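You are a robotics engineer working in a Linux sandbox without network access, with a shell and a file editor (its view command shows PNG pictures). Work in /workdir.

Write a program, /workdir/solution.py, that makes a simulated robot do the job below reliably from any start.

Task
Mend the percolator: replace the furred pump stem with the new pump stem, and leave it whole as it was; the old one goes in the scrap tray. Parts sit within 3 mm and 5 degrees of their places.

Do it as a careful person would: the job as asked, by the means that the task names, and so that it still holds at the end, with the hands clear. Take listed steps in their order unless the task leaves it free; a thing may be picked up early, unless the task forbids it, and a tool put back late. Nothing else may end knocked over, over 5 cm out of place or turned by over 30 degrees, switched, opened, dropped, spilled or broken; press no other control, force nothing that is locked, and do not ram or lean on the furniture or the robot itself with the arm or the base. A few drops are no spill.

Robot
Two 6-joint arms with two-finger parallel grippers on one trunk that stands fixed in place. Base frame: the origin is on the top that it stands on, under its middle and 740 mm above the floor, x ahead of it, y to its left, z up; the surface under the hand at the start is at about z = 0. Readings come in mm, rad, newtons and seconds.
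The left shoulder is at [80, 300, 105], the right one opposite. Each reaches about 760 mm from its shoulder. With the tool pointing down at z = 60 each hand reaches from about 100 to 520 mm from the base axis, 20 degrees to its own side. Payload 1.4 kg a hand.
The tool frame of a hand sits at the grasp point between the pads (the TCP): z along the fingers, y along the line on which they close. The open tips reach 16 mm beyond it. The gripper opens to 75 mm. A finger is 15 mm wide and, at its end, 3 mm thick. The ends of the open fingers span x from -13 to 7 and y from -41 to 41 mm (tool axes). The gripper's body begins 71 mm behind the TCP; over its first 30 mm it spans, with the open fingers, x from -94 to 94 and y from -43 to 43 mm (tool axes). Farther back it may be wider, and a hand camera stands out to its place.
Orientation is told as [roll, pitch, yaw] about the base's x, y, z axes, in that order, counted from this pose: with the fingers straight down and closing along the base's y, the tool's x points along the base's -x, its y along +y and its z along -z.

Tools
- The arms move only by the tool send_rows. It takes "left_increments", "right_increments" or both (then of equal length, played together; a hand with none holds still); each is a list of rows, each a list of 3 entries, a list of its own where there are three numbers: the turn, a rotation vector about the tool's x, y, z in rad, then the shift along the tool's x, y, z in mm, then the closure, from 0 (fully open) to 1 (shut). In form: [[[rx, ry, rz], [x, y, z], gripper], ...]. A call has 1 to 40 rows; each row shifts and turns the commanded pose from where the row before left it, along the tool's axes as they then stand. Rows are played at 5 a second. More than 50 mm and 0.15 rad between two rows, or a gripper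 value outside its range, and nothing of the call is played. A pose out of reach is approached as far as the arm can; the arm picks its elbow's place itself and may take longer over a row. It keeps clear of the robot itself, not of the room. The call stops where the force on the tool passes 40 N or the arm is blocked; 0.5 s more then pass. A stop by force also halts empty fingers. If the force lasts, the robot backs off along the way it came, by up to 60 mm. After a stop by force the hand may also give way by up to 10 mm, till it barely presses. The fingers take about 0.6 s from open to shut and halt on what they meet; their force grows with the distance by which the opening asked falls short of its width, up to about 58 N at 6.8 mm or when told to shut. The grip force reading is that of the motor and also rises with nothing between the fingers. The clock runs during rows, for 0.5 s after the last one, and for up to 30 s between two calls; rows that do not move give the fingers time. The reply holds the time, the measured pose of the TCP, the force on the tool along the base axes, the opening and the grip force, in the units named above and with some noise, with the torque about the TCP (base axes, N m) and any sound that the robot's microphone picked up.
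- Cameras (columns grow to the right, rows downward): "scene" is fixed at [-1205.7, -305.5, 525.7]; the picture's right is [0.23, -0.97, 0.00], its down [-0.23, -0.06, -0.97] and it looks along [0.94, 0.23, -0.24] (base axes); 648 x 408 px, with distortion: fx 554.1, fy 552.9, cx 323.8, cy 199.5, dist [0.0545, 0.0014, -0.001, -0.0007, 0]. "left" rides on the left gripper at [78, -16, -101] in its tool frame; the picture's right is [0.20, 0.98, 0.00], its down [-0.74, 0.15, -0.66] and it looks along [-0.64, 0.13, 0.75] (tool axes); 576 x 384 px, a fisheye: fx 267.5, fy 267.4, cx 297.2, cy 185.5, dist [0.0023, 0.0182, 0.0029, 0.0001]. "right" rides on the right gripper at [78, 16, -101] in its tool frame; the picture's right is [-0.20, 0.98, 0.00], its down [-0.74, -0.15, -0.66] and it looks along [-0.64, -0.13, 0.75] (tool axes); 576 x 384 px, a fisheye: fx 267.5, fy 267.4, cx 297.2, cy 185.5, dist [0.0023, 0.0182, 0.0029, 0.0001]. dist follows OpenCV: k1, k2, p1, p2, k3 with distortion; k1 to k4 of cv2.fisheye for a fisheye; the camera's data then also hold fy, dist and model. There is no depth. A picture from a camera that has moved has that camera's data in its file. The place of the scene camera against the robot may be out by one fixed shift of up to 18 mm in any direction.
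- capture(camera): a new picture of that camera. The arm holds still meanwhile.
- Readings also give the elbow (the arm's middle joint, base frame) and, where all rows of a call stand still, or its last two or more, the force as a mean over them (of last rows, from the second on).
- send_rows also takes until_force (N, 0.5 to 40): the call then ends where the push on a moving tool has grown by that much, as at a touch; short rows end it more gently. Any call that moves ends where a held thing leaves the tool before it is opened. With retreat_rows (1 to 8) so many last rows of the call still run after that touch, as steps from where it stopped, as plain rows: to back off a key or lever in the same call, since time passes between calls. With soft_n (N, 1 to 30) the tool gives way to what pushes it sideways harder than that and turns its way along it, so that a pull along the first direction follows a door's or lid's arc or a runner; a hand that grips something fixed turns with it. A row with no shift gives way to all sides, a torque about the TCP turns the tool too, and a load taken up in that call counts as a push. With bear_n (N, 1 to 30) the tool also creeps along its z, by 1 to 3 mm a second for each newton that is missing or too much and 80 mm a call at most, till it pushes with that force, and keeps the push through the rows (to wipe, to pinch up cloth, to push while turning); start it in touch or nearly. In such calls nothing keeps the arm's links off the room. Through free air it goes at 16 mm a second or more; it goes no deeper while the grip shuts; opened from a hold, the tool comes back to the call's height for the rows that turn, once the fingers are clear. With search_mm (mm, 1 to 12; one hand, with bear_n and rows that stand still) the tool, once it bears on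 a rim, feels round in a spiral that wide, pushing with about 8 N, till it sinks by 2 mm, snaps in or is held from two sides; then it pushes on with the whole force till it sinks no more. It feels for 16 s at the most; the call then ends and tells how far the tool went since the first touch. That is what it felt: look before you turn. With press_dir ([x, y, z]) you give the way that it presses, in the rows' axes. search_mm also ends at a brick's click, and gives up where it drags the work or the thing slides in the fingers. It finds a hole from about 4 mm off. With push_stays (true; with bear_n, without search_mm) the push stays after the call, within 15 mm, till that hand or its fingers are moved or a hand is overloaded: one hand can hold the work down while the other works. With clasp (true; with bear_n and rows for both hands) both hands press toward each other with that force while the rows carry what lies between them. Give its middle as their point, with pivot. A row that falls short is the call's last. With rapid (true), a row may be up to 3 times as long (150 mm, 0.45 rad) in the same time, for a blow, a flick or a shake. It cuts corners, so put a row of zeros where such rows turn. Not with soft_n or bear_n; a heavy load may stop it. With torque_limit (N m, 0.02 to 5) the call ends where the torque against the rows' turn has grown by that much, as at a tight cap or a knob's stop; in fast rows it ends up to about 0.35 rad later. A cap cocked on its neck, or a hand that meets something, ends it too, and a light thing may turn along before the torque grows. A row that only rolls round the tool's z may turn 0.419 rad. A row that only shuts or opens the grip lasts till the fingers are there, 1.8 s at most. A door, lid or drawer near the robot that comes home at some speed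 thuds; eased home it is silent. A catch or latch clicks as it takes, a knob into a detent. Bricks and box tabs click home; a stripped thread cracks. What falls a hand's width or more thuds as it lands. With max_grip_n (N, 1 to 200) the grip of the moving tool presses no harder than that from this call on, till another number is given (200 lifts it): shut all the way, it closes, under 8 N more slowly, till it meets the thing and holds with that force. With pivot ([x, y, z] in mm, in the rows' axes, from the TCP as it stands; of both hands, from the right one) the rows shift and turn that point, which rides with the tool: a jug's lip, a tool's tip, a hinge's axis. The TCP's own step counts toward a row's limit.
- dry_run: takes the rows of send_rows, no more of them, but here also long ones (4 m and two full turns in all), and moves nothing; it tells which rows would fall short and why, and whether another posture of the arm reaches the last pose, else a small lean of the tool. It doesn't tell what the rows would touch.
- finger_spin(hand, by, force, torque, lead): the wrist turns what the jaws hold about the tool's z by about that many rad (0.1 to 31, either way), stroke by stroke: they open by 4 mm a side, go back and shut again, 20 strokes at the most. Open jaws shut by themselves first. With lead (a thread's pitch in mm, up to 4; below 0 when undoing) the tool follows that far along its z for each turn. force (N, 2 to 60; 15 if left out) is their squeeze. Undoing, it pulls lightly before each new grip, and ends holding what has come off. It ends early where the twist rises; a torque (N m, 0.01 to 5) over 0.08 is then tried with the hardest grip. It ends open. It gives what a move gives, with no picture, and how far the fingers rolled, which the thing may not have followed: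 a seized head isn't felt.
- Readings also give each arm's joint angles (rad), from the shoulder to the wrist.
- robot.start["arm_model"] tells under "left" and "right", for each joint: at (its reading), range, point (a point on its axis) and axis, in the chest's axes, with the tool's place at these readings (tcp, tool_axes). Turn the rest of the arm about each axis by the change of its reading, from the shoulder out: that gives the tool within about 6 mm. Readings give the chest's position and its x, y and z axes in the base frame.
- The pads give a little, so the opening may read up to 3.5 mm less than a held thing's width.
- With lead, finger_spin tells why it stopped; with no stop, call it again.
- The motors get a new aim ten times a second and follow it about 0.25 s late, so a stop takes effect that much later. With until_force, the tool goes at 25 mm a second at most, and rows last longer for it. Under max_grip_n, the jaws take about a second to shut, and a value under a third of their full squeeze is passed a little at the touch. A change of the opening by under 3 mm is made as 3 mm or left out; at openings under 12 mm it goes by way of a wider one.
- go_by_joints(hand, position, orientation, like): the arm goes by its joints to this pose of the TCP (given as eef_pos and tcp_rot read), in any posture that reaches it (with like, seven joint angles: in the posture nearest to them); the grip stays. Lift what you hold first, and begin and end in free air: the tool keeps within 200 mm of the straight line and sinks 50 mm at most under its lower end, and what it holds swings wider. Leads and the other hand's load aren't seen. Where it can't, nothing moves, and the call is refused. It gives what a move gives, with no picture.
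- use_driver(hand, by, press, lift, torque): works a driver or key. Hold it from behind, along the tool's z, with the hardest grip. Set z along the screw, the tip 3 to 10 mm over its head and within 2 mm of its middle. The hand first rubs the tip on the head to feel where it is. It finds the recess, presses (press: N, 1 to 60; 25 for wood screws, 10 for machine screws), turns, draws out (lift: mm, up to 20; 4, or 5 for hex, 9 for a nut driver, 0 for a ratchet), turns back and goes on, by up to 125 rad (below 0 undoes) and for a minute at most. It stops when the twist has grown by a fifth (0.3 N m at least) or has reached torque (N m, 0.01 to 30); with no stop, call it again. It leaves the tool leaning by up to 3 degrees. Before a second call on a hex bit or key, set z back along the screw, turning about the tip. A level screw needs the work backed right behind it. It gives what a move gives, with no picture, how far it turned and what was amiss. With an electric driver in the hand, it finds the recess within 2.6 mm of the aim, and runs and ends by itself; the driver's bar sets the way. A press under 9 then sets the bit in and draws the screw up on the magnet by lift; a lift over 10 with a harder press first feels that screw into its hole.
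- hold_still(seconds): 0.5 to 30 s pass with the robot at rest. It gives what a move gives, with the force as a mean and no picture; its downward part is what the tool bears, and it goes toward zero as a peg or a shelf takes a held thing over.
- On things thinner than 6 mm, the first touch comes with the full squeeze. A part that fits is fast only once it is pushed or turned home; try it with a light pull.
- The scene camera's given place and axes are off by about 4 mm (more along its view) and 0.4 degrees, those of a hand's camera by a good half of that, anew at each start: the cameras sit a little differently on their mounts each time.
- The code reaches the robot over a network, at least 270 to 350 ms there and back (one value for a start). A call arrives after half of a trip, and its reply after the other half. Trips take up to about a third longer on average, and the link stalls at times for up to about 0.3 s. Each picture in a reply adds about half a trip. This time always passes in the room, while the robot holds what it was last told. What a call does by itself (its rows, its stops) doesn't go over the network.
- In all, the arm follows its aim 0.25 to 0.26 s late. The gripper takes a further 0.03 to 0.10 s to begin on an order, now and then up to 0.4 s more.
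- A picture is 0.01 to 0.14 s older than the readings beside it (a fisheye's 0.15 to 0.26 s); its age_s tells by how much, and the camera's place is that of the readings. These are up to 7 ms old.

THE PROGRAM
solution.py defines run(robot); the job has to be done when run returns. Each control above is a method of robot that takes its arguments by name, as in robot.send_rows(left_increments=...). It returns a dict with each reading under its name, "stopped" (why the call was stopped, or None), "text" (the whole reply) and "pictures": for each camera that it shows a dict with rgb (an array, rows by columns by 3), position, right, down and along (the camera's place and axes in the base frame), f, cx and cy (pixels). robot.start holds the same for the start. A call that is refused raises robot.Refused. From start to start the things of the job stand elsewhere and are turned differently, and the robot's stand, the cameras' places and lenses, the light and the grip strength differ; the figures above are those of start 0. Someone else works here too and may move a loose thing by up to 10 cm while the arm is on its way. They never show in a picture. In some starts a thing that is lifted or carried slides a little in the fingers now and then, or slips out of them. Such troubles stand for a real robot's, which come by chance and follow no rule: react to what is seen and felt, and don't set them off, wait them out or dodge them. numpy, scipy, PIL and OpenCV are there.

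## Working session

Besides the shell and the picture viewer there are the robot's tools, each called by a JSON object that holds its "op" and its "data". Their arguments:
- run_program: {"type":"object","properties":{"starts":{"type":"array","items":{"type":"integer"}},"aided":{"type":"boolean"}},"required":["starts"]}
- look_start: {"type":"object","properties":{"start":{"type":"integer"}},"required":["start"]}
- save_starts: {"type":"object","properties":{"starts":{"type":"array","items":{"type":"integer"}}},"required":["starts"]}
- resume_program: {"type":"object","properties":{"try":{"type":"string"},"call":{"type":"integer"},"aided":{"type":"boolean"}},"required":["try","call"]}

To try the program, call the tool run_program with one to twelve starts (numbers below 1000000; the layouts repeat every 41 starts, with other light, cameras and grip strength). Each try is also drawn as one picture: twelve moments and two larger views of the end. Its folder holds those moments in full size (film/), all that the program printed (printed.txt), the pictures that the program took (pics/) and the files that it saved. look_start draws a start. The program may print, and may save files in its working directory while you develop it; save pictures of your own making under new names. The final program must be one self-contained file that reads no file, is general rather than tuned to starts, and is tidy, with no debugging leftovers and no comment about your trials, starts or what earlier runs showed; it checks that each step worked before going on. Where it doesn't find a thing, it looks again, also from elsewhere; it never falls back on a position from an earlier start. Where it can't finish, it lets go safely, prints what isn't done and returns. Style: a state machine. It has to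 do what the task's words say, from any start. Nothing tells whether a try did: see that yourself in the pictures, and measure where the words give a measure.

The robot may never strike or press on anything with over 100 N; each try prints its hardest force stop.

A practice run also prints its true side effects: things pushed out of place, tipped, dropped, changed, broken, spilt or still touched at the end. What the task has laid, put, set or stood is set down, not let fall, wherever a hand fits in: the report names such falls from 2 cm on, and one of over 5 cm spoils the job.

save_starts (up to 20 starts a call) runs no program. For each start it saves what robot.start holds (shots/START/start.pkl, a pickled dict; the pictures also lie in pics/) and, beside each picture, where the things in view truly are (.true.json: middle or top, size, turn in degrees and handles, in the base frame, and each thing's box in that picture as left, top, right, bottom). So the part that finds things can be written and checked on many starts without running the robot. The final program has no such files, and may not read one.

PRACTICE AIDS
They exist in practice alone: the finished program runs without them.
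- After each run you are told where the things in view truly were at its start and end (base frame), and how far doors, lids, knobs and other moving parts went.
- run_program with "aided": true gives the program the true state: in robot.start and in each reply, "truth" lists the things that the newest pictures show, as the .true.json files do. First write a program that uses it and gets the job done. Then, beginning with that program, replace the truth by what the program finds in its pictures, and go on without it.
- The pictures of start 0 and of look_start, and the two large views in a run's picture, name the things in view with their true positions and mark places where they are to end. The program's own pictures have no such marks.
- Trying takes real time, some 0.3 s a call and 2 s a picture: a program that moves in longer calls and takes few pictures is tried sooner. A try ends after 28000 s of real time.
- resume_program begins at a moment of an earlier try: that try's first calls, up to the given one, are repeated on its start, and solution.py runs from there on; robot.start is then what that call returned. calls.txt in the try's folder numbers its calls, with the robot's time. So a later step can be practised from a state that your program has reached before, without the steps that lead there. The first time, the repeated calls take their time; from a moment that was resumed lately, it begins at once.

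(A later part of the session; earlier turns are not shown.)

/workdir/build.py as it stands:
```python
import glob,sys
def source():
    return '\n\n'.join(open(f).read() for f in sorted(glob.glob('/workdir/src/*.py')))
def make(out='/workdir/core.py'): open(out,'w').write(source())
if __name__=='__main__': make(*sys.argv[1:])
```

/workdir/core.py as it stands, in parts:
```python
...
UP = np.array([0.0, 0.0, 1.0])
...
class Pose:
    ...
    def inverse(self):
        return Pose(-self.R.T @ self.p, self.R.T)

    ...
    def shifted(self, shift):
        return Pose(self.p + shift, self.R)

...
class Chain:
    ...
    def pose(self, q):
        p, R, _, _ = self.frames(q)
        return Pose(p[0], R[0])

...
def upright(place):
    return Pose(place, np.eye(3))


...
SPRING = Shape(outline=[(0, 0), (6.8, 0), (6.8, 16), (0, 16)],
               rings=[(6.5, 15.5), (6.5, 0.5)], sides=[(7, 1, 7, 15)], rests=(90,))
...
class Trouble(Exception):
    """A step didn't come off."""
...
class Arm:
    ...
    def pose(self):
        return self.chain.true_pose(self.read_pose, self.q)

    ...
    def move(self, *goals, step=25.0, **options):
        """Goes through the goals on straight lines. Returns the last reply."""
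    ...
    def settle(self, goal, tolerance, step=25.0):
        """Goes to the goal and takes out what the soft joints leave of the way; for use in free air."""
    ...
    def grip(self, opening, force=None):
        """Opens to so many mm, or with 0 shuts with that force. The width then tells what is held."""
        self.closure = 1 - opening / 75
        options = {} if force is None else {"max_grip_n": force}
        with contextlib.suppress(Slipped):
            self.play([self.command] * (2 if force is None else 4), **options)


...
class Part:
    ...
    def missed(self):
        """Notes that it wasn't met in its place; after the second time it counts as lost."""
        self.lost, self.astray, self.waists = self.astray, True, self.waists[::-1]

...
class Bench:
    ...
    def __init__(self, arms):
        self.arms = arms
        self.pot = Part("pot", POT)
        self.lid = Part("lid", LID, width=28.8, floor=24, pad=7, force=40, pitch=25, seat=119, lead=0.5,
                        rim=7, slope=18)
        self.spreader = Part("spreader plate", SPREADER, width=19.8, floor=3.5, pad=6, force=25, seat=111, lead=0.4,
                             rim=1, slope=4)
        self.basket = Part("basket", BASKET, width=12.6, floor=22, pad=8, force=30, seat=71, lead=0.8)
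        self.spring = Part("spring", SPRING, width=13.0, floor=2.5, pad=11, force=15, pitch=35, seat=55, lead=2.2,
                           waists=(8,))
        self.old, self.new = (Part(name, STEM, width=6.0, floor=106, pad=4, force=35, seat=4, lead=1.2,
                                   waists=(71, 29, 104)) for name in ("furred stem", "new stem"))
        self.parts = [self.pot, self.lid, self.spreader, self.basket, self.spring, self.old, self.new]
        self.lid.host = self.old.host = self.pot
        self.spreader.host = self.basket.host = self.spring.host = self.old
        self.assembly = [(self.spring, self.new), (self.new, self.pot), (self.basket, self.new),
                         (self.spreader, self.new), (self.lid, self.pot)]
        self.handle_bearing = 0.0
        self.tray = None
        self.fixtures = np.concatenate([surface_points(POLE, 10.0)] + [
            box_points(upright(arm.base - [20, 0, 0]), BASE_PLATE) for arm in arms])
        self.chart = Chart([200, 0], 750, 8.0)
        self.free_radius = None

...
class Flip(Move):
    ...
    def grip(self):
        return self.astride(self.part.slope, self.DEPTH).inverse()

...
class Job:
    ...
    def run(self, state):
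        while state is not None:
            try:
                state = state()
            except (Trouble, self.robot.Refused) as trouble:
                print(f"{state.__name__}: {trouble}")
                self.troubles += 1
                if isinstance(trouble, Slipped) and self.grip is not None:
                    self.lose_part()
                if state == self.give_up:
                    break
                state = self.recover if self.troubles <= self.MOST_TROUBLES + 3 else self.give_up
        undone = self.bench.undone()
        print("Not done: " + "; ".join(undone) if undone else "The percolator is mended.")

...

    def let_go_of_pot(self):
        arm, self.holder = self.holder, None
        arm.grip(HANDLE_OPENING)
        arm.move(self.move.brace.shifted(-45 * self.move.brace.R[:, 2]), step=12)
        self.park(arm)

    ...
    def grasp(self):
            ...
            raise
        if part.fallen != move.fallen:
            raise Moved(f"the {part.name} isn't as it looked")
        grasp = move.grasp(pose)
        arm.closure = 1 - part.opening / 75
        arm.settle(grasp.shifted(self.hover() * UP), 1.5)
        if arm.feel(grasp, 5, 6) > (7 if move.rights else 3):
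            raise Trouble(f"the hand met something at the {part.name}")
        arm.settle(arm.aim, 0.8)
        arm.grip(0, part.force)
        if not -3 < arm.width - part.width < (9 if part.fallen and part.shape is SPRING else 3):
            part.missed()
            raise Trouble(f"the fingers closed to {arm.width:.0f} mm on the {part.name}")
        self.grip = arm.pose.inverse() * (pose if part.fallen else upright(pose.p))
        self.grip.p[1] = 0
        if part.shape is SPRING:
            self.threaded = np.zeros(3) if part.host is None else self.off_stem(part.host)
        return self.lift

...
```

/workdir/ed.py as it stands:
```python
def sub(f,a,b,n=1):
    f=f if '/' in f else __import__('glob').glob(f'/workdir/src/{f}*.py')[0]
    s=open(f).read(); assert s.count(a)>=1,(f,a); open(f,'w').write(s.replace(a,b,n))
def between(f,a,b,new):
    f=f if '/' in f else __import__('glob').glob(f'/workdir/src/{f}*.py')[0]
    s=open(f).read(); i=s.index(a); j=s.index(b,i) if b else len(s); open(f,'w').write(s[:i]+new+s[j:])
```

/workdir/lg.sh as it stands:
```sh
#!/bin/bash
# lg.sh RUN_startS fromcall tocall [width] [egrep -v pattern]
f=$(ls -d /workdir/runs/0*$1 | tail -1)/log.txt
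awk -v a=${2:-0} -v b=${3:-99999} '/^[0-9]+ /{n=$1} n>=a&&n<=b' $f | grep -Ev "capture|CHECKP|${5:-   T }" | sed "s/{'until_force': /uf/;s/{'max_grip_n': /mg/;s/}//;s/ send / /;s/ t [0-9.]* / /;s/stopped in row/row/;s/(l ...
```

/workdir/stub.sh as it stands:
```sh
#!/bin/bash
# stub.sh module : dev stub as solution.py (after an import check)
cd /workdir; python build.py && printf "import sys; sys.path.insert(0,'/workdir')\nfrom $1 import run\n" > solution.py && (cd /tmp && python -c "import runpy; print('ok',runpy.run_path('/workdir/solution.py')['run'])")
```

View /workdir/v/m.png

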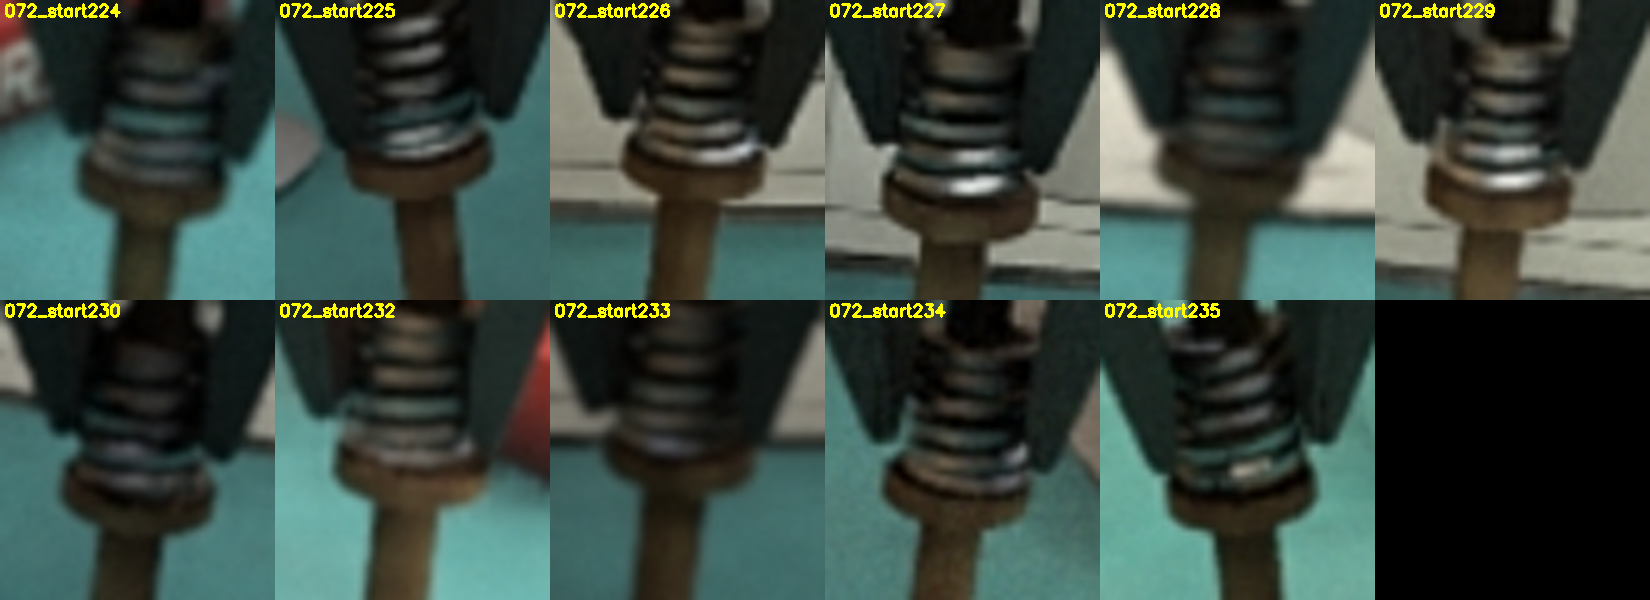

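```bash
cd /workdir && cat > e_tmp.py <<'EOF'
from ed import *
sub('50','width=13.0, floor=2.5,','width=13.0, floor=4,')
sub('60','''        arm.settle(arm.aim, 0.8)
        arm.grip(0, part.force)
        if not -3 < arm.width - part.width < (9 if part.fallen and part.shape is SPRING else 3):
            part.missed()
            raise Trouble(f"the fingers closed to {arm.width:.0f} mm on the {part.name}")
        self.grip = arm.pose.inverse() * (pose if part.fallen else upright(pose.p))
''','''        self.shut_on(part)
        self.grip = arm.pose.inverse() * (pose if part.fallen else upright(pose.p))
''')
sub('60','''    def let_go_of_pot(self):
''','''    def shut_on(self, part):
        """Shuts the fingers on a part; a little higher where they catch the collar that the spring rests on."""
        arm = self.move.arm
        threaded = part.shape is SPRING and part.host is not None
        play = 0.9 if threaded else 9 if part.shape is SPRING and part.fallen else 3
        arm.settle(arm.aim, 0.8)
        arm.grip(0, part.force)
        for _ in range(3):
            if threaded and arm.width - part.width >= play:
                arm.grip(part.opening)
                arm.settle(arm.aim.shifted(2.5 * UP), 0.8)
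                arm.grip(0, part.force)
        if not -3 < arm.width - part.width < play:
            part.missed()
            raise Trouble(f"the fingers closed to {arm.width:.0f} mm on the {part.name}")

    def let_go_of_pot(self):
''')
EOF
python e_tmp.py && python build.py core.py && ./stub.sh devjob && grep -n "class Wrap" -A45 harness.py | head -90; ls runs/072_start224/*.pkl; grep -n "approach.*spring" runs/072_start224/log.txt
```

```text
ok <function run at 0x7feaa613ca40>
9:class Wrap:
10-    def __init__(s,robot): s.bind(robot); s.n=0; s.last=0; s.T={}; s.t=0; s.upd(robot.start)
11-    def bind(s,robot): s.r=robot; s.start=robot.start; s.Refused=robot.Refused; s.f=open('log.txt','a',buffering=1)
12-    def __getstate__(s): return {'n':s.n,'T':s.T,'t':s.t,'last':s.last}
13-    def __setstate__(s,d): s.__dict__.update(d)
14-    def log(s,*a): print(*a,file=s.f)
15-    def upd(s,r):
16-        for t in r.get('truth') or []: s.T[t['name']]=t
17-    def truth(s,key):
18-        t=[t for n,t in s.T.items() if key in n][0]
19-        return t
20-    def base(s,key):
21-        t=s.truth(key); return np.array([t['centre'][0],t['centre'][1],t['foot_top_z'][0]])
22-    def pt(s):
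23-        s.log('   T',' | '.join('%s %s %s t%s'%(n.split()[0][:5]+n.split()[-1][:4],t['centre'][:2],t['foot_top_z'],t['tilt']) for n,t in s.T.items() if 'centre' in t and not any(k in n for k in('leaflet','can'))))
24-    def call(s,name,**kw):
25-        r=getattr(s.r,name)(**kw); s.n+=1; s.upd(r)
26-        if name in('capture',): s.log(s.n,'capture',kw['camera']); return r
27-        if name=='dry_run': s.log(s.n,'dry',r['text'][:300].replace('\n',' / ')); return r
28-        extra=[l for l in r['text'].split('\n') if not l.startswith(('left_','right_','chest','time_s','stops so far','left joints','right joints'))]
29-        s.t=r['time_s']
30-        for h in('left','right'):
31-            if h+'_increments' in kw or kw.get('hand')==h:
32-                s.log(s.n,name[:4],h[0],len(kw.get(h+'_increments',[])),{k:v for k,v in kw.items() if 'incr' not in k} or '','t',r['time_s'],r[h+'_eef_pos'],'F',r[h+'_contact_force'],'w',r[h+'_width'],r[h+'_grip_force'],*[e.replace('the force on the tool changed by as much as was asked; the commanded pose now lies on the row\'s line, as far along as the tool got','TOUCH')[:200] for e in extra])
33-        return r
34-    def __getattr__(s,name):
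35-        if name in('send_rows','capture','dry_run','hold_still','go_by_joints'): return lambda **kw: s.call(name,**kw)
37-def dump(p,name):
38-    d=_state(p).copy(); a=d.pop('arm'); d['side']=a.side; d['width']=a.width; d['T']=dict(a.robot.T); d['usable']=cv2.imencode('.png',d['usable'].astype(np.uint8))[1]; d['rgb']=cv2.imencode('.png',d['rgb'])[1]
39-    os.makedirs('p',exist_ok=True); pickle.dump(d,open(f'p/{name}.pkl','wb'))
40-def load(path):
41-    d=pickle.load(open(path,'rb')); p=Picture.__new__(Picture); p.__dict__.update(d)
42-    if p.rgb.ndim<3: p.rgb=cv2.imdecode(p.rgb,-1); p.usable=cv2.imdecode(p.usable,-1)
43-    p.usable=p.usable.astype(np.float32); return p
44-def save(W,obj,name): pickle.dump((W,obj),open(f'ck_{name}.pkl','wb')); W.log('CHECKPOINT',name,'call',W.n)
45-def restore(robot,path):
46-    W,obj=pickle.load(open(path,'rb')); W.bind(robot); return W,obj
runs/072_start224/ck_111.pkl
runs/072_start224/ck_129.pkl
runs/072_start224/ck_148.pkl
runs/072_start224/ck_160.pkl
runs/072_start224/ck_183.pkl
runs/072_start224/ck_192.pkl
runs/072_start224/ck_208.pkl
runs/072_start224/ck_217.pkl
runs/072_start224/ck_234.pkl
runs/072_start224/ck_244.pkl
runs/072_start224/ck_260.pkl
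runs/072_start224/ck_270.pkl
runs/072_start224/ck_288.pkl
runs/072_start224/ck_310.pkl
runs/072_start224/ck_44.pkl
runs/072_start224/ck_73.pkl
runs/072_start224/ck_91.pkl
runs/072_start224/fits.pkl
256:== approach call 148 left spring -> new stem pitch 35  swings [0. 0.]
```

```bash
cd /workdir && echo '{"ck":"runs/072_start224/ck_148.pkl","stop":1,"state":"choose","do":"J.bench.spring.floor=-1.5"}' > conf.json
```

```text
(no output)
```

{"op": "resume_program", "data": {"try": "072_start224", "call": 148, "aided": true}}

```text
start 224: the program ran to its end; ended at 451 s after 73 calls; force stops 0; side effects: none; picture: runs/079_start224/film.png
truly, at the start (base frame, mm): percolator pot middle [354.0, 175.0, 63.0], turned -76.0 degrees; new pump stem middle [81.0, 116.0, 69.0], turned 46.0 degrees; spreader plate middle [352.0, 181.0, 122.0], turned -76.0 degrees; percolator lid middle [352.0, 181.0, 143.0], turned -76.0 degrees; furred pump stem middle [352.0, 181.0, 73.0], turned -76.0 degrees; perc scrap top [350.0, -150.0, 4.0], turned -90.0 degrees; scrap tray middle [350.0, -150.0, 14.0], turned -90.0 degrees; percolator leaflet middle [607.0, 135.0, 133.0], turned -100.0 degrees; coffee can middle [670.0, -350.0, 70.0], turned -100.0 degrees
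truly, at the end (base frame, mm): percolator pot middle [352.0, 178.0, 63.0], turned -78.0 degrees; new pump stem middle [277.0, 28.0, 69.0], turned 79.0 degrees; basket spring middle [276.0, 28.0, 63.0], turned -96.0 degrees; grounds basket middle [253.0, 630.0, 20.0], turned -3.0 degrees; spreader plate middle [403.0, 479.0, 8.0], turned -38.0 degrees; furred pump stem middle [210.0, -60.0, 69.0], turned -114.0 degrees; perc scrap top [350.0, -150.0, 4.0], turned -90.0 degrees; scrap tray middle [350.0, -150.0, 14.0], turned -90.0 degrees; percolator leaflet middle [607.0, 135.0, 133.0], turned -100.0 degrees
Not done: the new stem isn't seated on the pot; the basket isn't seated on the new stem; the spreader plate isn't seated on the new stem; the lid isn't seated on the pot; the furred stem isn't in the scrap tray
```

```bash
cd /workdir && ./lg.sh 79_start224 1 1000 170 "command off" | sed -E 's/^   T .*(baskespri [^|]*).*/   T \1/' | head -70
```

```text
149 l 6  [190.9,41.0,185.9] F [-0.4,1.3,-1.8] w 74.8 0.0
   search_s STEM [204.5 -53.2   2.3] lean [0. 0.] q 0.88 err [-3.5  0.8  2.3] tilt 0
== grasp call 150
151 l 4  [242.9,11.4,174.4] F [1.5,-0.7,1.0] w 74.8 0.1
153 l 5  [153.0,-26.3,175.6] F [-0.4,0.9,0.1] w 74.8 0.2
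   fit_stan STEM [205.7 -53.7  -0.3] lean [0.6 0.6] q 0.85 err [-2.3  0.3 -0.3] tilt 0
155 l 3  [211.9,-38.9,161.1] F [1.3,-0.8,0.8] w 38.8 0.1
156 l 16 uf5 [213.0,-41.3,67.2] F [-0.5,0.1,-0.6] w 38.8 0.1
157 l 4 mg15 [213.3,-41.5,66.4] F [0.1,-0.9,-0.1] w 13.6 10.3
   fit_stan STEM [206.5 -56.2   2.1] lean [-0.3  1.3] q 0.78 err [-3.5  3.8  2.1] tilt 0
   OFF furred stem [-0.5  2.1  0. ]
== lift call 158
159 l 16 uf8 [213.5,-40.6,161.7] F [0.8,0.9,-0.7] w 13.6 10.0
   T percopot [352.0,178.0] [0.0,125.0] t0 | newstem [276.0,27.0] [0.0,137.0] t0 | spreaplat [403.0,479.0] [0.0,15.0] t0 | percolid [261.0,489.0] [0.0,47.0] t0 | furreste
== align call 160
161 l 5  [220.0,31.5,174.8] F [0.7,-1.0,1.0] w 13.6 10.5
163 l 5  [294.2,93.3,173.7] F [0.1,0.4,0.0] w 13.6 10.4
   fit_stan STEM [274.2  28.   -0.8] lean [-0.2  1. ] q 0.82 err [-1.8  1.  -0.8] tilt 0
== seat call 164
   REL spring out -1.8 side 1.7 pitch 35 nudge 0
165 l 6  [277.3,40.7,160.5] F [-1.1,0.0,-0.4] w 13.6 10.9
166 l 1  [277.6,39.8,160.2] F [-0.4,0.6,-0.5] w 13.6 10.1
167 l 1  [278.2,38.2,161.6] F [-0.3,1.3,-0.5] w 13.6 10.5
168 l 1  [278.3,38.2,161.7] F [-0.2,0.9,-0.2] w 13.6 10.4
169 l 1  [278.4,39.6,160.2] F [-0.3,-0.1,0.3] w 13.6 10.4
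170 l 3 uf5 [278.3,39.9,151.1] F [0.2,0.2,1.1] w 13.6 10.3
171 l 1  [278.1,39.2,152.0] F [-0.5,0.2,-0.8] w 13.6 10.8
172 l 40 uf3 [279.1,38.4,146.9] F [-0.6,0.9,-0.5] w 13.6 10.7 row 4 TOUCH
173 l 40 uf3 [280.3,37.5,146.9] F [-0.9,0.9,-0.5] w 13.6 10.6 row 2 TOUCH
   feel short 89.4
== back_off call 173
174 l 3  [281.4,36.5,159.9] F [-0.5,0.3,-0.5] w 13.6 10.0
   T percopot [352.0,178.0] [0.0,125.0] t0 | newstem [276.0,27.0] [0.0,137.0] t0 | spreaplat [403.0,479.0] [0.0,15.0] t0 | percolid [261.0,489.0] [0.0,47.0] t0 | furreste
== align call 174
175 l 5  [293.2,92.8,172.0] F [0.3,0.0,0.8] w 13.6 9.6
177 l 5  [216.5,33.8,172.9] F [-0.5,2.1,-1.3] w 13.6 10.0
   fit_stan STEM [275.1  27.   -1.6] lean [0.1 0.7] q 0.81 err [-0.9 -0.  -1.6] tilt 0
== seat call 178
   REL spring out -4.2 side 0.8 pitch 35 nudge 1
179 l 7  [279.0,40.6,160.1] F [-0.6,0.4,0.6] w 13.6 10.4
180 l 1  [278.3,39.6,159.8] F [0.1,0.7,-0.3] w 13.6 10.0
181 l 3 uf5 [278.4,39.5,151.3] F [0.5,0.6,0.6] w 13.6 10.0
182 l 40 uf3 [279.8,38.3,146.9] F [0.2,0.7,-0.7] w 13.6 10.3 row 5 TOUCH
183 l 40 uf3 [280.8,37.2,146.6] F [-1.3,-0.3,-1.4] w 13.6 10.1 row 3 TOUCH
   feel short 90.0
== back_off call 183
184 l 3  [280.7,36.0,161.6] F [0.4,0.7,-1.0] w 13.6 10.0
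   T percopot [352.0,178.0] [0.0,125.0] t0 | newstem [276.0,26.0] [0.0,137.0] t0 | spreaplat [403.0,479.0] [0.0,15.0] t0 | percolid [261.0,489.0] [0.0,47.0] t0 | furreste
== align call 184
185 l 4  [292.7,93.0,174.2] F [1.1,-1.0,0.6] w 13.6 10.6
187 l 5  [218.5,33.3,174.1] F [-0.2,-0.4,0.4] w 13.6 10.7
   fit_stan STEM [275.4  26.9  -1.8] lean [0.1 0.7] q 0.82 err [-0.6  0.9 -1.8] tilt 0
== seat call 188
   REL spring out -3.3 side -0.1 pitch 35 nudge 2
189 l 7  [279.9,36.9,160.2] F [-1.8,-0.2,-1.9] w 13.6 10.5
190 l 1  [280.8,35.6,159.9] F [-1.1,1.2,-1.0] w 13.6 10.8
191 l 3 uf5 [282.1,35.4,151.2] F [-0.5,0.4,-0.3] w 13.6 10.2
192 l 1  [282.0,35.5,151.2] F [-0.2,-0.7,0.5] w 13.6 9.9
193 l 1  [281.4,35.4,149.9] F [-0.3,1.2,-1.1] w 13.6 10.3
194 l 1  [281.4,35.4,150.1] F [1.0,-0.7,-0.5] w 13.6 10.9
195 l 1  [280.9,35.1,151.3] F [-0.5,0.7,-0.4] w 13.6 10.3
196 l 40 uf3 [282.1,33.7,147.2] F [-0.9,1.1,-0.2] w 13.6 10.2 row 5 TOUCH
197 l 40 uf3 [281.8,33.3,65.2] F [0.2,0.3,-0.2] w 13.6 10.3
198 l 6 uf3 [283.3,32.4,64.7] F [0.5,0.5,-0.3] w 13.6 10.1 row 3 TOUCH
   feel short 8.7
   fit_stan STEM [271.7  32.8   1.2] lean [ 0.4 -0.4] q 0.82 err [-3.3  3.8  1.2] tilt 0
   OFF new stem [13.7  1.8  0. ]
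== back_off call 199
200 l 16  [283.5,31.6,156.9] F [0.2,1.3,-0.7] w 13.6 11.1
   T percopot [352.0,178.0] [0.0,125.0] t0 | newstem [275.0,29.0] [0.0,137.0] t0 | spreaplat [403.0,479.0] [0.0,15.0] t0 | percolid [261.0,489.0] [0.0,47.0] t0 | furreste
```

```bash
cd /workdir && ./lg.sh 79_start224 1 1000 170 "command off|   T " | sed -n 62,110p; python vf.py 79_start224 5 5 70 158:raw 162:raw 199:raw 202:raw 204:raw
```

```text
   feel short 8.7
   fit_stan STEM [271.7  32.8   1.2] lean [ 0.4 -0.4] q 0.82 err [-3.3  3.8  1.2] tilt 0
   OFF new stem [13.7  1.8  0. ]
== back_off call 199
200 l 16  [283.5,31.6,156.9] F [0.2,1.3,-0.7] w 13.6 11.1
== align call 200
201 l 5  [294.3,90.5,170.4] F [1.2,-0.4,1.1] w 13.6 10.5
203 l 5  [217.4,34.5,169.9] F [0.0,0.7,0.0] w 13.6 10.1
   fit_stan STEM [274.1  29.5  -1.9] lean [0.1 0.7] q 0.84 err [-0.9  0.5 -1.9] tilt 0
== seat call 204
   REL spring out -3.7 side 0.4 pitch 35 nudge 3
205 l 6  [272.9,49.0,159.1] F [-1.0,0.8,-0.3] w 13.6 10.1
206 l 1  [273.2,47.4,159.3] F [-0.6,0.9,-0.8] w 13.6 10.4
207 l 3 uf5 [272.5,46.0,151.9] F [0.9,0.8,-0.3] w 13.6 10.6
208 l 1  [273.3,47.2,150.1] F [0.9,0.1,0.4] w 13.6 10.4
209 l 1  [273.2,47.3,150.0] F [0.5,-0.1,-0.4] w 13.6 10.2
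210 l 1  [273.2,47.3,150.0] F [-0.2,-0.7,0.5] w 13.6 10.8
211 l 1  [273.2,47.3,150.0] F [0.7,-0.7,0.8] w 13.6 10.1
212 l 40 uf3 [274.0,45.6,147.2] F [0.3,-0.1,-0.5] w 13.6 10.1 row 4 TOUCH
213 l 40 uf3 [272.6,45.5,67.2] F [0.3,0.5,-0.3] w 13.6 10.4
214 l 6 uf3 [275.1,43.1,64.4] F [-0.6,0.2,-0.5] w 13.6 10.6 row 4 TOUCH
   feel short 9.2
   fit_stan STEM [273.8  30.7   0.7] lean [0.4 0.3] q 0.90 err [-3.2  2.7  0.7] tilt 0
   OFF new stem [-2.4  1.5  0. ]
== release call 215
216 l 2  [273.8,44.8,65.0] F [-0.4,0.8,0.4] w 36.7 0.1
217 l 4 mg15 [273.0,45.4,64.3] F [-0.6,-0.4,-0.2] w 13.3 14.7
218 l 2  [273.0,45.4,64.3] F [0.5,-0.2,-0.8] w 37.4 0.0
219 l 10  [273.9,42.8,160.1] F [0.2,-0.2,-1.2] w 37.4 0.0
== check call 219
220 l 5  [234.3,113.0,185.5] F [0.4,-0.7,0.2] w 75.1 0.0
   search_s STEM [275.8  26.7  -1.5] lean [0. 0.] q 0.78 err [-1.2 -1.3 -1.5] tilt 0
END 221 450.4
```

View /workdir/v/m.png

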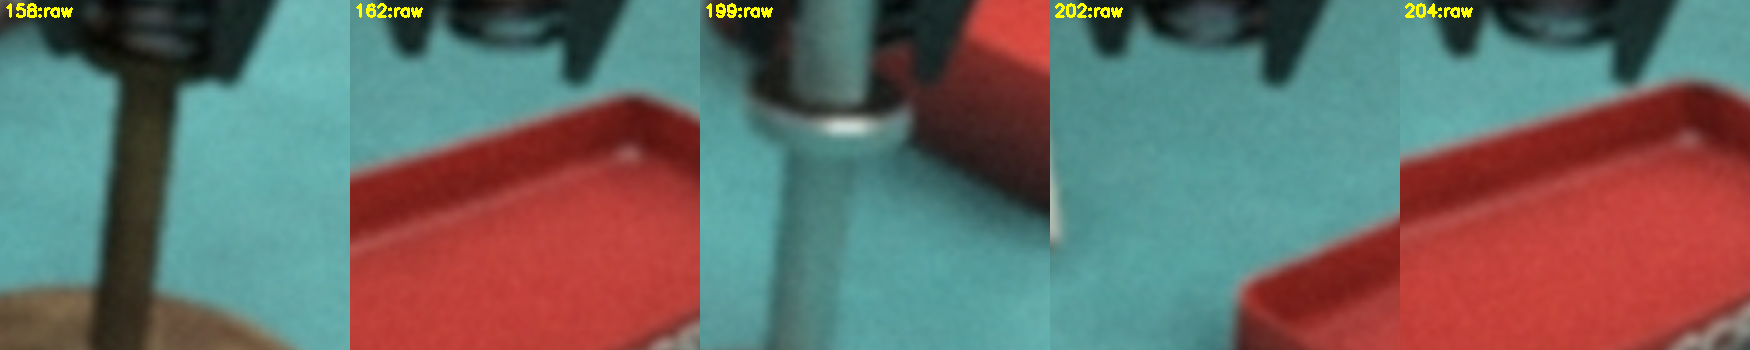

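```bash
cd /workdir && cat > e_tmp.py <<'EOF'
from ed import *
sub('60','except (Trouble, self.robot.Refused) as trouble:','except (Trouble, ValueError, self.robot.Refused) as trouble:')
EOF
python e_tmp.py && python build.py core.py && echo '{}' > conf.json && ./stub.sh devjob; df -h /workdir | tail -1; du -sh runs; cat ov.sh sl2.sh
```

```text
ok <function run at 0x7f9936cb0a40>
/dev/vda        252G   12G   70G  15% /
11G	runs
#!/bin/bash
grep -vE "^[0-9]+ (send|capture)|CHECKP|^   T |== (choose|grasp|lift|release|check|set_down)" runs/0$1/log.txt | sed 's/  */ /g' | cut -c1-${2:-150} | ${3:-cat}
#!/bin/bash
# sl2.sh RUN : states, fits, stem truth
f=$(ls -d runs/0*$1|tail -1)/log.txt
grep -E "^==|^!!|fit_|TIP|REL|short|^   T |mg|max_grip" $f | sed -E 's/^   T .*(newstem [^|]*).*/   T \1/' | cut -c1-150
```

{"op": "run_program", "data": {"starts": [248,249,250,251,252,253,254,255,256,257,258,259], "aided": true}}

```text
start 248: the program ran to its end; ended at 658 s after 300 calls; force stops 0; side effects: none; picture: runs/080_start248/film.png
truly, at the start (base frame, mm): percolator pot middle [288.0, 59.0, 63.0], turned -61.0 degrees; new pump stem middle [74.0, -111.0, 69.0], turned 42.0 degrees; percolator lid middle [285.0, 65.0, 143.0], turned -61.0 degrees; perc scrap top [367.0, -269.0, 4.0], turned 36.0 degrees; scrap tray middle [367.0, -269.0, 14.0], turned 36.0 degrees; percolator leaflet middle [620.0, -65.0, 133.0], turned -97.0 degrees; coffee can middle [720.0, -500.0, 70.0], turned -100.0 degrees
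truly, at the end (base frame, mm): percolator pot middle [287.0, 60.0, 63.0], turned -62.0 degrees; percolator lid middle [285.0, 65.0, 143.0], turned -62.0 degrees; furred pump stem middle [371.0, -265.0, 73.0], turned -76.0 degrees; perc scrap top [367.0, -269.0, 4.0], turned 36.0 degrees; scrap tray middle [367.0, -269.0, 14.0], turned 36.0 degrees
The percolator is mended.

start 249: the program ran to its end; ended at 668 s after 318 calls; force stops 0; side effects: none; picture: runs/080_start249/film.png
truly, at the start (base frame, mm): percolator pot middle [314.0, 126.0, 63.0], turned -46.0 degrees; new pump stem middle [395.0, -69.0, 69.0], turned -128.0 degrees; percolator lid middle [309.0, 130.0, 143.0], turned -46.0 degrees; perc scrap top [311.0, -226.0, 4.0], turned -179.0 degrees; scrap tray middle [311.0, -226.0, 14.0], turned -179.0 degrees; coffee can middle [670.0, -450.0, 70.0], turned -100.0 degrees; percolator leaflet middle [637.0, 30.0, 133.0], turned -94.0 degrees
truly, at the end (base frame, mm): percolator pot middle [316.0, 129.0, 63.0], turned -41.0 degrees; new pump stem middle [313.0, 133.0, 73.0], turned -113.0 degrees; spreader plate middle [313.0, 133.0, 122.0], turned -54.0 degrees; percolator lid middle [311.0, 133.0, 143.0], turned -39.0 degrees; furred pump stem middle [318.0, -229.0, 73.0], turned -120.0 degrees; perc scrap top [311.0, -226.0, 4.0], turned -179.0 degrees; scrap tray middle [311.0, -226.0, 14.0], turned -179.0 degrees
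set_down: something slipped from the left hand
grasp: the basket isn't where it was
The percolator is mended.

start 250: the program ran to its end; ended at 643 s after 290 calls; force stops 0; side effects: none; picture: runs/080_start250/film.png
truly, at the start (base frame, mm): percolator pot middle [281.0, 106.0, 63.0], turned -29.0 degrees; new pump stem middle [242.0, -50.0, 69.0], turned -68.0 degrees; percolator lid middle [276.0, 109.0, 143.0], turned -29.0 degrees; perc scrap top [400.0, -200.0, 4.0], turned -90.0 degrees; scrap tray middle [400.0, -200.0, 14.0], turned -90.0 degrees; percolator leaflet middle [619.0, 173.0, 133.0], turned -98.0 degrees; coffee can middle [720.0, -400.0, 70.0], turned -100.0 degrees
truly, at the end (base frame, mm): percolator pot middle [284.0, 125.0, 63.0], turned -39.0 degrees; percolator lid middle [280.0, 129.0, 143.0], turned -41.0 degrees; furred pump stem middle [401.0, -194.0, 73.0], turned -58.0 degrees; perc scrap top [400.0, -200.0, 4.0], turned -90.0 degrees; scrap tray middle [400.0, -200.0, 14.0], turned -90.0 degrees
The percolator is mended.

start 251: the program ran to its end; ended at 600 s after 300 calls; force stops 0; side effects: none; picture: runs/080_start251/film.png
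truly, at the start (base frame, mm): percolator pot middle [429.0, 186.0, 63.0], turned -97.0 degrees; new pump stem middle [269.0, 100.0, 69.0], turned 21.0 degrees; spreader plate middle [430.0, 192.0, 122.0], turned -97.0 degrees; percolator lid middle [430.0, 192.0, 143.0], turned -97.0 degrees; furred pump stem middle [430.0, 192.0, 73.0], turned -97.0 degrees; perc scrap top [212.0, -141.0, 4.0], turned -135.0 degrees; coffee can middle [297.0, -509.0, 70.0], turned -145.0 degrees; scrap tray middle [212.0, -141.0, 14.0], turned -135.0 degrees; percolator leaflet middle [622.0, -99.0, 133.0], turned -124.0 degrees
truly, at the end (base frame, mm): percolator pot middle [429.0, 186.0, 63.0], turned -97.0 degrees; percolator lid middle [430.0, 192.0, 143.0], turned -95.0 degrees; furred pump stem middle [214.0, -151.0, 73.0], turned -151.0 degrees; perc scrap top [212.0, -141.0, 4.0], turned -135.0 degrees; coffee can middle [297.0, -509.0, 70.0], turned -145.0 degrees; scrap tray middle [212.0, -141.0, 14.0], turned -135.0 degrees
The percolator is mended.

start 252: the program ran to its end; ended at 626 s after 301 calls; force stops 0; side effects: none; picture: runs/080_start252/film.png
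truly, at the start (base frame, mm): percolator pot middle [321.0, 145.0, 63.0], turned -55.0 degrees; new pump stem middle [216.0, -125.0, 69.0], turned 72.0 degrees; percolator lid middle [318.0, 150.0, 143.0], turned -55.0 degrees; perc scrap top [400.0, -200.0, 4.0], turned -90.0 degrees; scrap tray middle [400.0, -200.0, 14.0], turned -90.0 degrees; percolator leaflet middle [588.0, 142.0, 133.0], turned -98.0 degrees; coffee can middle [720.0, -400.0, 70.0], turned -100.0 degrees
truly, at the end (base frame, mm): percolator pot middle [324.0, 153.0, 63.0], turned -62.0 degrees; new pump stem middle [322.0, 160.0, 73.0], turned 112.0 degrees; spreader plate middle [322.0, 161.0, 122.0], turned -52.0 degrees; percolator lid middle [322.0, 159.0, 143.0], turned -63.0 degrees; furred pump stem middle [403.0, -200.0, 73.0], turned -120.0 degrees; perc scrap top [400.0, -200.0, 4.0], turned -90.0 degrees; scrap tray middle [400.0, -200.0, 14.0], turned -90.0 degrees
grasp: the basket isn't where it was
The percolator is mended.

start 253: the program ran to its end; ended at 644 s after 311 calls; force stops 0; side effects: none; picture: runs/080_start253/film.png
truly, at the start (base frame, mm): percolator pot middle [259.0, 99.0, 63.0], turned -114.0 degrees; new pump stem middle [103.0, -119.0, 69.0], turned -162.0 degrees; percolator lid middle [261.0, 105.0, 143.0], turned -114.0 degrees; perc scrap top [350.0, -150.0, 4.0], turned -90.0 degrees; percolator leaflet middle [573.0, 304.0, 133.0], turned -88.0 degrees; scrap tray middle [350.0, -150.0, 14.0], turned -90.0 degrees; coffee can middle [670.0, -350.0, 70.0], turned -100.0 degrees
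truly, at the end (base frame, mm): percolator pot middle [258.0, 100.0, 63.0], turned -114.0 degrees; spreader plate middle [263.0, 107.0, 122.0], turned -112.0 degrees; percolator lid middle [261.0, 106.0, 143.0], turned -115.0 degrees; furred pump stem middle [347.0, -151.0, 73.0], turned -128.0 degrees; perc scrap top [350.0, -150.0, 4.0], turned -90.0 degrees; percolator leaflet middle [573.0, 304.0, 133.0], turned -88.0 degrees
The percolator is mended.

start 254: the program ran to its end; ended at 657 s after 294 calls; force stops 0; side effects: none; picture: runs/080_start254/film.png
truly, at the start (base frame, mm): percolator pot middle [209.0, -25.0, 63.0], turned -102.0 degrees; new pump stem middle [238.0, -204.0, 69.0], turned 86.0 degrees; percolator lid middle [211.0, -19.0, 143.0], turned -102.0 degrees; perc scrap top [400.0, -300.0, 4.0], turned -90.0 degrees; scrap tray middle [400.0, -300.0, 14.0], turned -90.0 degrees; percolator leaflet middle [540.0, 48.0, 133.0], turned -107.0 degrees; coffee can middle [720.0, -500.0, 70.0], turned -100.0 degrees
truly, at the end (base frame, mm): percolator pot middle [210.0, -25.0, 63.0], turned -103.0 degrees; percolator lid middle [211.0, -19.0, 143.0], turned -103.0 degrees; furred pump stem middle [405.0, -292.0, 73.0], turned -105.0 degrees; perc scrap top [400.0, -300.0, 4.0], turned -90.0 degrees; scrap tray middle [400.0, -300.0, 14.0], turned -90.0 degrees
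The percolator is mended.

start 255: the program ran to its end; ended at 624 s after 274 calls; force stops 0; side effects: none; picture: runs/080_start255/film.png
truly, at the start (base frame, mm): percolator pot middle [282.0, 138.0, 63.0], turned -144.0 degrees; new pump stem middle [246.0, -100.0, 69.0], turned 9.0 degrees; spreader plate middle [286.0, 141.0, 122.0], turned -144.0 degrees; percolator lid middle [286.0, 141.0, 143.0], turned -144.0 degrees; perc scrap top [400.0, -200.0, 4.0], turned -90.0 degrees; scrap tray middle [400.0, -200.0, 14.0], turned -90.0 degrees; percolator leaflet middle [607.0, 261.0, 133.0], turned -71.0 degrees; coffee can middle [720.0, -400.0, 70.0], turned -100.0 degrees
truly, at the end (base frame, mm): percolator pot middle [281.0, 139.0, 63.0], turned -144.0 degrees; new pump stem middle [286.0, 143.0, 73.0], turned 40.0 degrees; spreader plate middle [287.0, 143.0, 122.0], turned -146.0 degrees; percolator lid middle [286.0, 143.0, 143.0], turned -142.0 degrees; furred pump stem middle [402.0, -200.0, 73.0], turned 102.0 degrees; perc scrap top [400.0, -200.0, 4.0], turned -90.0 degrees; scrap tray middle [400.0, -200.0, 14.0], turned -90.0 degrees
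The percolator is mended.

start 256: the program ran to its end; ended at 704 s after 351 calls; force stops 0; side effects: none; picture: runs/080_start256/film.png
truly, at the start (base frame, mm): percolator pot middle [371.0, 117.0, 63.0], turned -96.0 degrees; new pump stem middle [202.0, -281.0, 69.0], turned -11.0 degrees; spreader plate middle [371.0, 123.0, 122.0], turned -96.0 degrees; percolator lid middle [371.0, 123.0, 143.0], turned -96.0 degrees; furred pump stem middle [371.0, 123.0, 73.0], turned -96.0 degrees; perc scrap top [392.0, -136.0, 4.0], turned -14.0 degrees; scrap tray middle [392.0, -136.0, 14.0], turned -14.0 degrees; percolator leaflet middle [625.0, -17.0, 133.0], turned -90.0 degrees; coffee can middle [720.0, -500.0, 70.0], turned -100.0 degrees
truly, at the end (base frame, mm): percolator pot middle [371.0, 119.0, 63.0], turned -96.0 degrees; new pump stem middle [373.0, 124.0, 73.0], turned 38.0 degrees; spreader plate middle [373.0, 123.0, 122.0], turned -99.0 degrees; percolator lid middle [371.0, 124.0, 143.0], turned -97.0 degrees; furred pump stem middle [396.0, -136.0, 73.0], turned -165.0 degrees; perc scrap top [392.0, -136.0, 4.0], turned -15.0 degrees
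The percolator is mended.

start 257: the program ran to its end; ended at 615 s after 292 calls; force stops 0; side effects: none; picture: runs/080_start257/film.png
truly, at the start (base frame, mm): percolator pot middle [312.0, 154.0, 63.0], turned -57.0 degrees; new pump stem middle [289.0, -35.0, 69.0], turned -51.0 degrees; percolator lid middle [309.0, 159.0, 143.0], turned -57.0 degrees; perc scrap top [400.0, -200.0, 4.0], turned -90.0 degrees; scrap tray middle [400.0, -200.0, 14.0], turned -90.0 degrees; percolator leaflet middle [638.0, 266.0, 133.0], turned -101.0 degrees; coffee can middle [720.0, -400.0, 70.0], turned -100.0 degrees
truly, at the end (base frame, mm): percolator pot middle [310.0, 155.0, 63.0], turned -57.0 degrees; new pump stem middle [308.0, 160.0, 73.0], turned -23.0 degrees; spreader plate middle [308.0, 161.0, 122.0], turned -51.0 degrees; percolator lid middle [307.0, 160.0, 143.0], turned -56.0 degrees; furred pump stem middle [406.0, -198.0, 73.0], turned -154.0 degrees; perc scrap top [400.0, -200.0, 4.0], turned -90.0 degrees; scrap tray middle [400.0, -200.0, 14.0], turned -90.0 degrees
The percolator is mended.

start 258: the program ran to its end; ended at 649 s after 298 calls; force stops 0; side effects: none; picture: runs/080_start258/film.png
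truly, at the start (base frame, mm): percolator pot middle [325.0, 123.0, 63.0], turned -103.0 degrees; new pump stem middle [258.0, -171.0, 69.0], turned 133.0 degrees; percolator lid middle [326.0, 129.0, 143.0], turned -103.0 degrees; perc scrap top [400.0, -200.0, 4.0], turned -90.0 degrees; scrap tray middle [400.0, -200.0, 14.0], turned -90.0 degrees; percolator leaflet middle [599.0, 278.0, 133.0], turned -84.0 degrees; coffee can middle [720.0, -400.0, 70.0], turned -100.0 degrees
truly, at the end (base frame, mm): percolator pot middle [325.0, 125.0, 63.0], turned -105.0 degrees; new pump stem middle [328.0, 130.0, 73.0], turned 169.0 degrees; spreader plate middle [329.0, 130.0, 122.0], turned -99.0 degrees; percolator lid middle [326.0, 130.0, 143.0], turned -106.0 degrees; furred pump stem middle [403.0, -199.0, 73.0], turned 141.0 degrees; perc scrap top [400.0, -200.0, 4.0], turned -90.0 degrees; scrap tray middle [400.0, -200.0, 14.0], turned -90.0 degrees
The percolator is mended.

start 259: the program ran to its end; ended at 751 s after 332 calls; force stops 0; side effects: none; picture: runs/080_start259/film.png
truly, at the start (base frame, mm): percolator pot middle [179.0, 152.0, 63.0], turned -99.0 degrees; new pump stem middle [66.0, -160.0, 69.0], turned -2.0 degrees; percolator lid middle [180.0, 157.0, 143.0], turned -99.0 degrees; perc scrap top [300.0, -200.0, 4.0], turned -90.0 degrees; scrap tray middle [300.0, -200.0, 14.0], turned -90.0 degrees; percolator leaflet middle [474.0, 204.0, 133.0], turned -92.0 degrees; coffee can middle [620.0, -400.0, 70.0], turned -100.0 degrees
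truly, at the end (base frame, mm): percolator pot middle [180.0, 152.0, 63.0], turned -100.0 degrees; new pump stem middle [182.0, 158.0, 73.0], turned -45.0 degrees; spreader plate middle [182.0, 159.0, 122.0], turned -99.0 degrees; percolator lid middle [181.0, 157.0, 143.0], turned -99.0 degrees; furred pump stem middle [304.0, -199.0, 73.0], turned -153.0 degrees; perc scrap top [300.0, -200.0, 4.0], turned -90.0 degrees; scrap tray middle [300.0, -200.0, 14.0], turned -90.0 degrees; percolator leaflet middle [474.0, 204.0, 133.0], turned -92.0 degrees; coffee can middle [620.0, -400.0, 70.0], turned -100.0 degrees
The percolator is mended.
```

```bash
cd /workdir; for d in runs/072_start* runs/080_start*; do echo -n "${d:5} "; grep -h "REL" $d/log.txt | awk '{printf "%s%s ", substr($2,1,3), ($NF>0?"("$NF")":"")}'; grep -h "max_grip_n': 15" $d/log.txt | sed -E 's/.* w ([0-9.]+) .*/\1/' | tr '\n' ' '; echo; done; echo; grep -h "REL spring" runs/080*/log.txt | awk '{print $4,$6,$NF}' | tr '\n' ';'; echo; grep -E "^==|^   T " runs/080_start250/log.txt | sed -E 's/^   T .*(percopot [^|]*).*/   T \1/' | grep -E "T |approach|take_h|press" | cut -c1-80 | uniq | head -50
```

```text
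072_start224 spr new bas spr lid 13.3 13.3 
072_start225 spr new bas spr lid 13.3 13.3 
072_start226 spr new bas spr lid 13.2 13.5 
072_start227 spr new bas spr lid 12.6 12.6 
072_start228 spr new bas bas(1) spr spr(1) lid 12.6 12.6 
072_start229 spr new bas spr lid 13.3 13.3 
072_start230 spr spr(1) new bas spr spr(1) lid 12.5 12.8 
072_start231 
072_start232 spr new bas bas(1) spr lid 13.5 13.5 
072_start233 spr spr(1) new bas spr lid 13.1 13.5 
072_start234 spr new bas spr lid 13.4 13.6 
072_start235 spr new bas spr spr(1) lid 13.3 13.3 
080_start248 spr new bas spr lid 12.8 12.5 
080_start249 spr new bas spr lid 13.3 13.3 
080_start250 spr new bas spr lid 13.5 13.5 
080_start251 spr new bas spr lid 12.9 13.2 
080_start252 spr new bas spr lid 13.0 13.0 
080_start253 spr new bas bas(1) spr lid 12.6 12.6 
080_start254 spr new bas spr lid 13.3 13.3 
080_start255 spr new bas spr lid 13.5 13.3 
080_start256 spr spr(1) new bas bas(1) spr spr(1) lid 12.5 12.8 
080_start257 spr new bas spr lid 12.6 12.6 
080_start258 spr new bas spr lid 12.5 12.6 
080_start259 spr new bas spr lid 13.4 13.4 

0.1 -0.8 0;5.9 -0.3 0;-0.1 2.1 0;2.5 -0.0 0;4.0 3.0 0;0.7 0.1 0;4.3 -0.9 0;3.4 1.9 0;7.0 3.4 0;3.5 1.7 1;4.6 0.5 0;3.8 1.1 0;6.4 -1.1 0;
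   T percopot [281.0, 106.0] [0.0, 125.0] t0 
== take_handle call 50
   T percopot [284.0, 126.0] [0.0, 125.0] t0 
== approach call 73 left spreader plate -> [395.6 478.4   0. ] pitch 30  swings 
   T percopot [284.0, 126.0] [0.0, 125.0] t0 
== approach call 91 left basket -> [250.1 629.1   0. ] pitch 30  swings [0. 0.]
   T percopot [284.0, 126.0] [0.0, 125.0] t0 
== approach call 108 left furred stem -> [431.8 221.    0. ] pitch 35  swings [0
   T percopot [284.0, 126.0] [0.0, 125.0] t0 
== approach call 125 left spring -> new stem pitch 35  swings [0. 0.]
   T percopot [284.0, 126.0] [0.0, 125.0] t0 
== approach call 158 left new stem -> pot pitch 35  swings [0. 0.]
   T percopot [284.0, 126.0] [0.0, 125.0] t0 
== approach call 187 left basket -> new stem pitch 30  swings [0. 0.]
   T percopot [284.0, 126.0] [0.0, 125.0] t0 
== approach call 214 left spreader plate -> new stem pitch 30  swings [0. 0.]
   T percopot [284.0, 126.0] [0.0, 125.0] t0 
== approach call 243 left lid -> pot pitch 25  swings [0. 0.]
   T percopot [284.0, 126.0] [0.0, 125.0] t0 
== press_lid call 260
   T percopot [284.0, 125.0] [0.0, 125.0] t0 
== approach call 266 left furred stem -> [ 402. -200.    4.] pitch 55  swings [0
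   T percopot [284.0, 125.0] [0.0, 125.0] t0 
```

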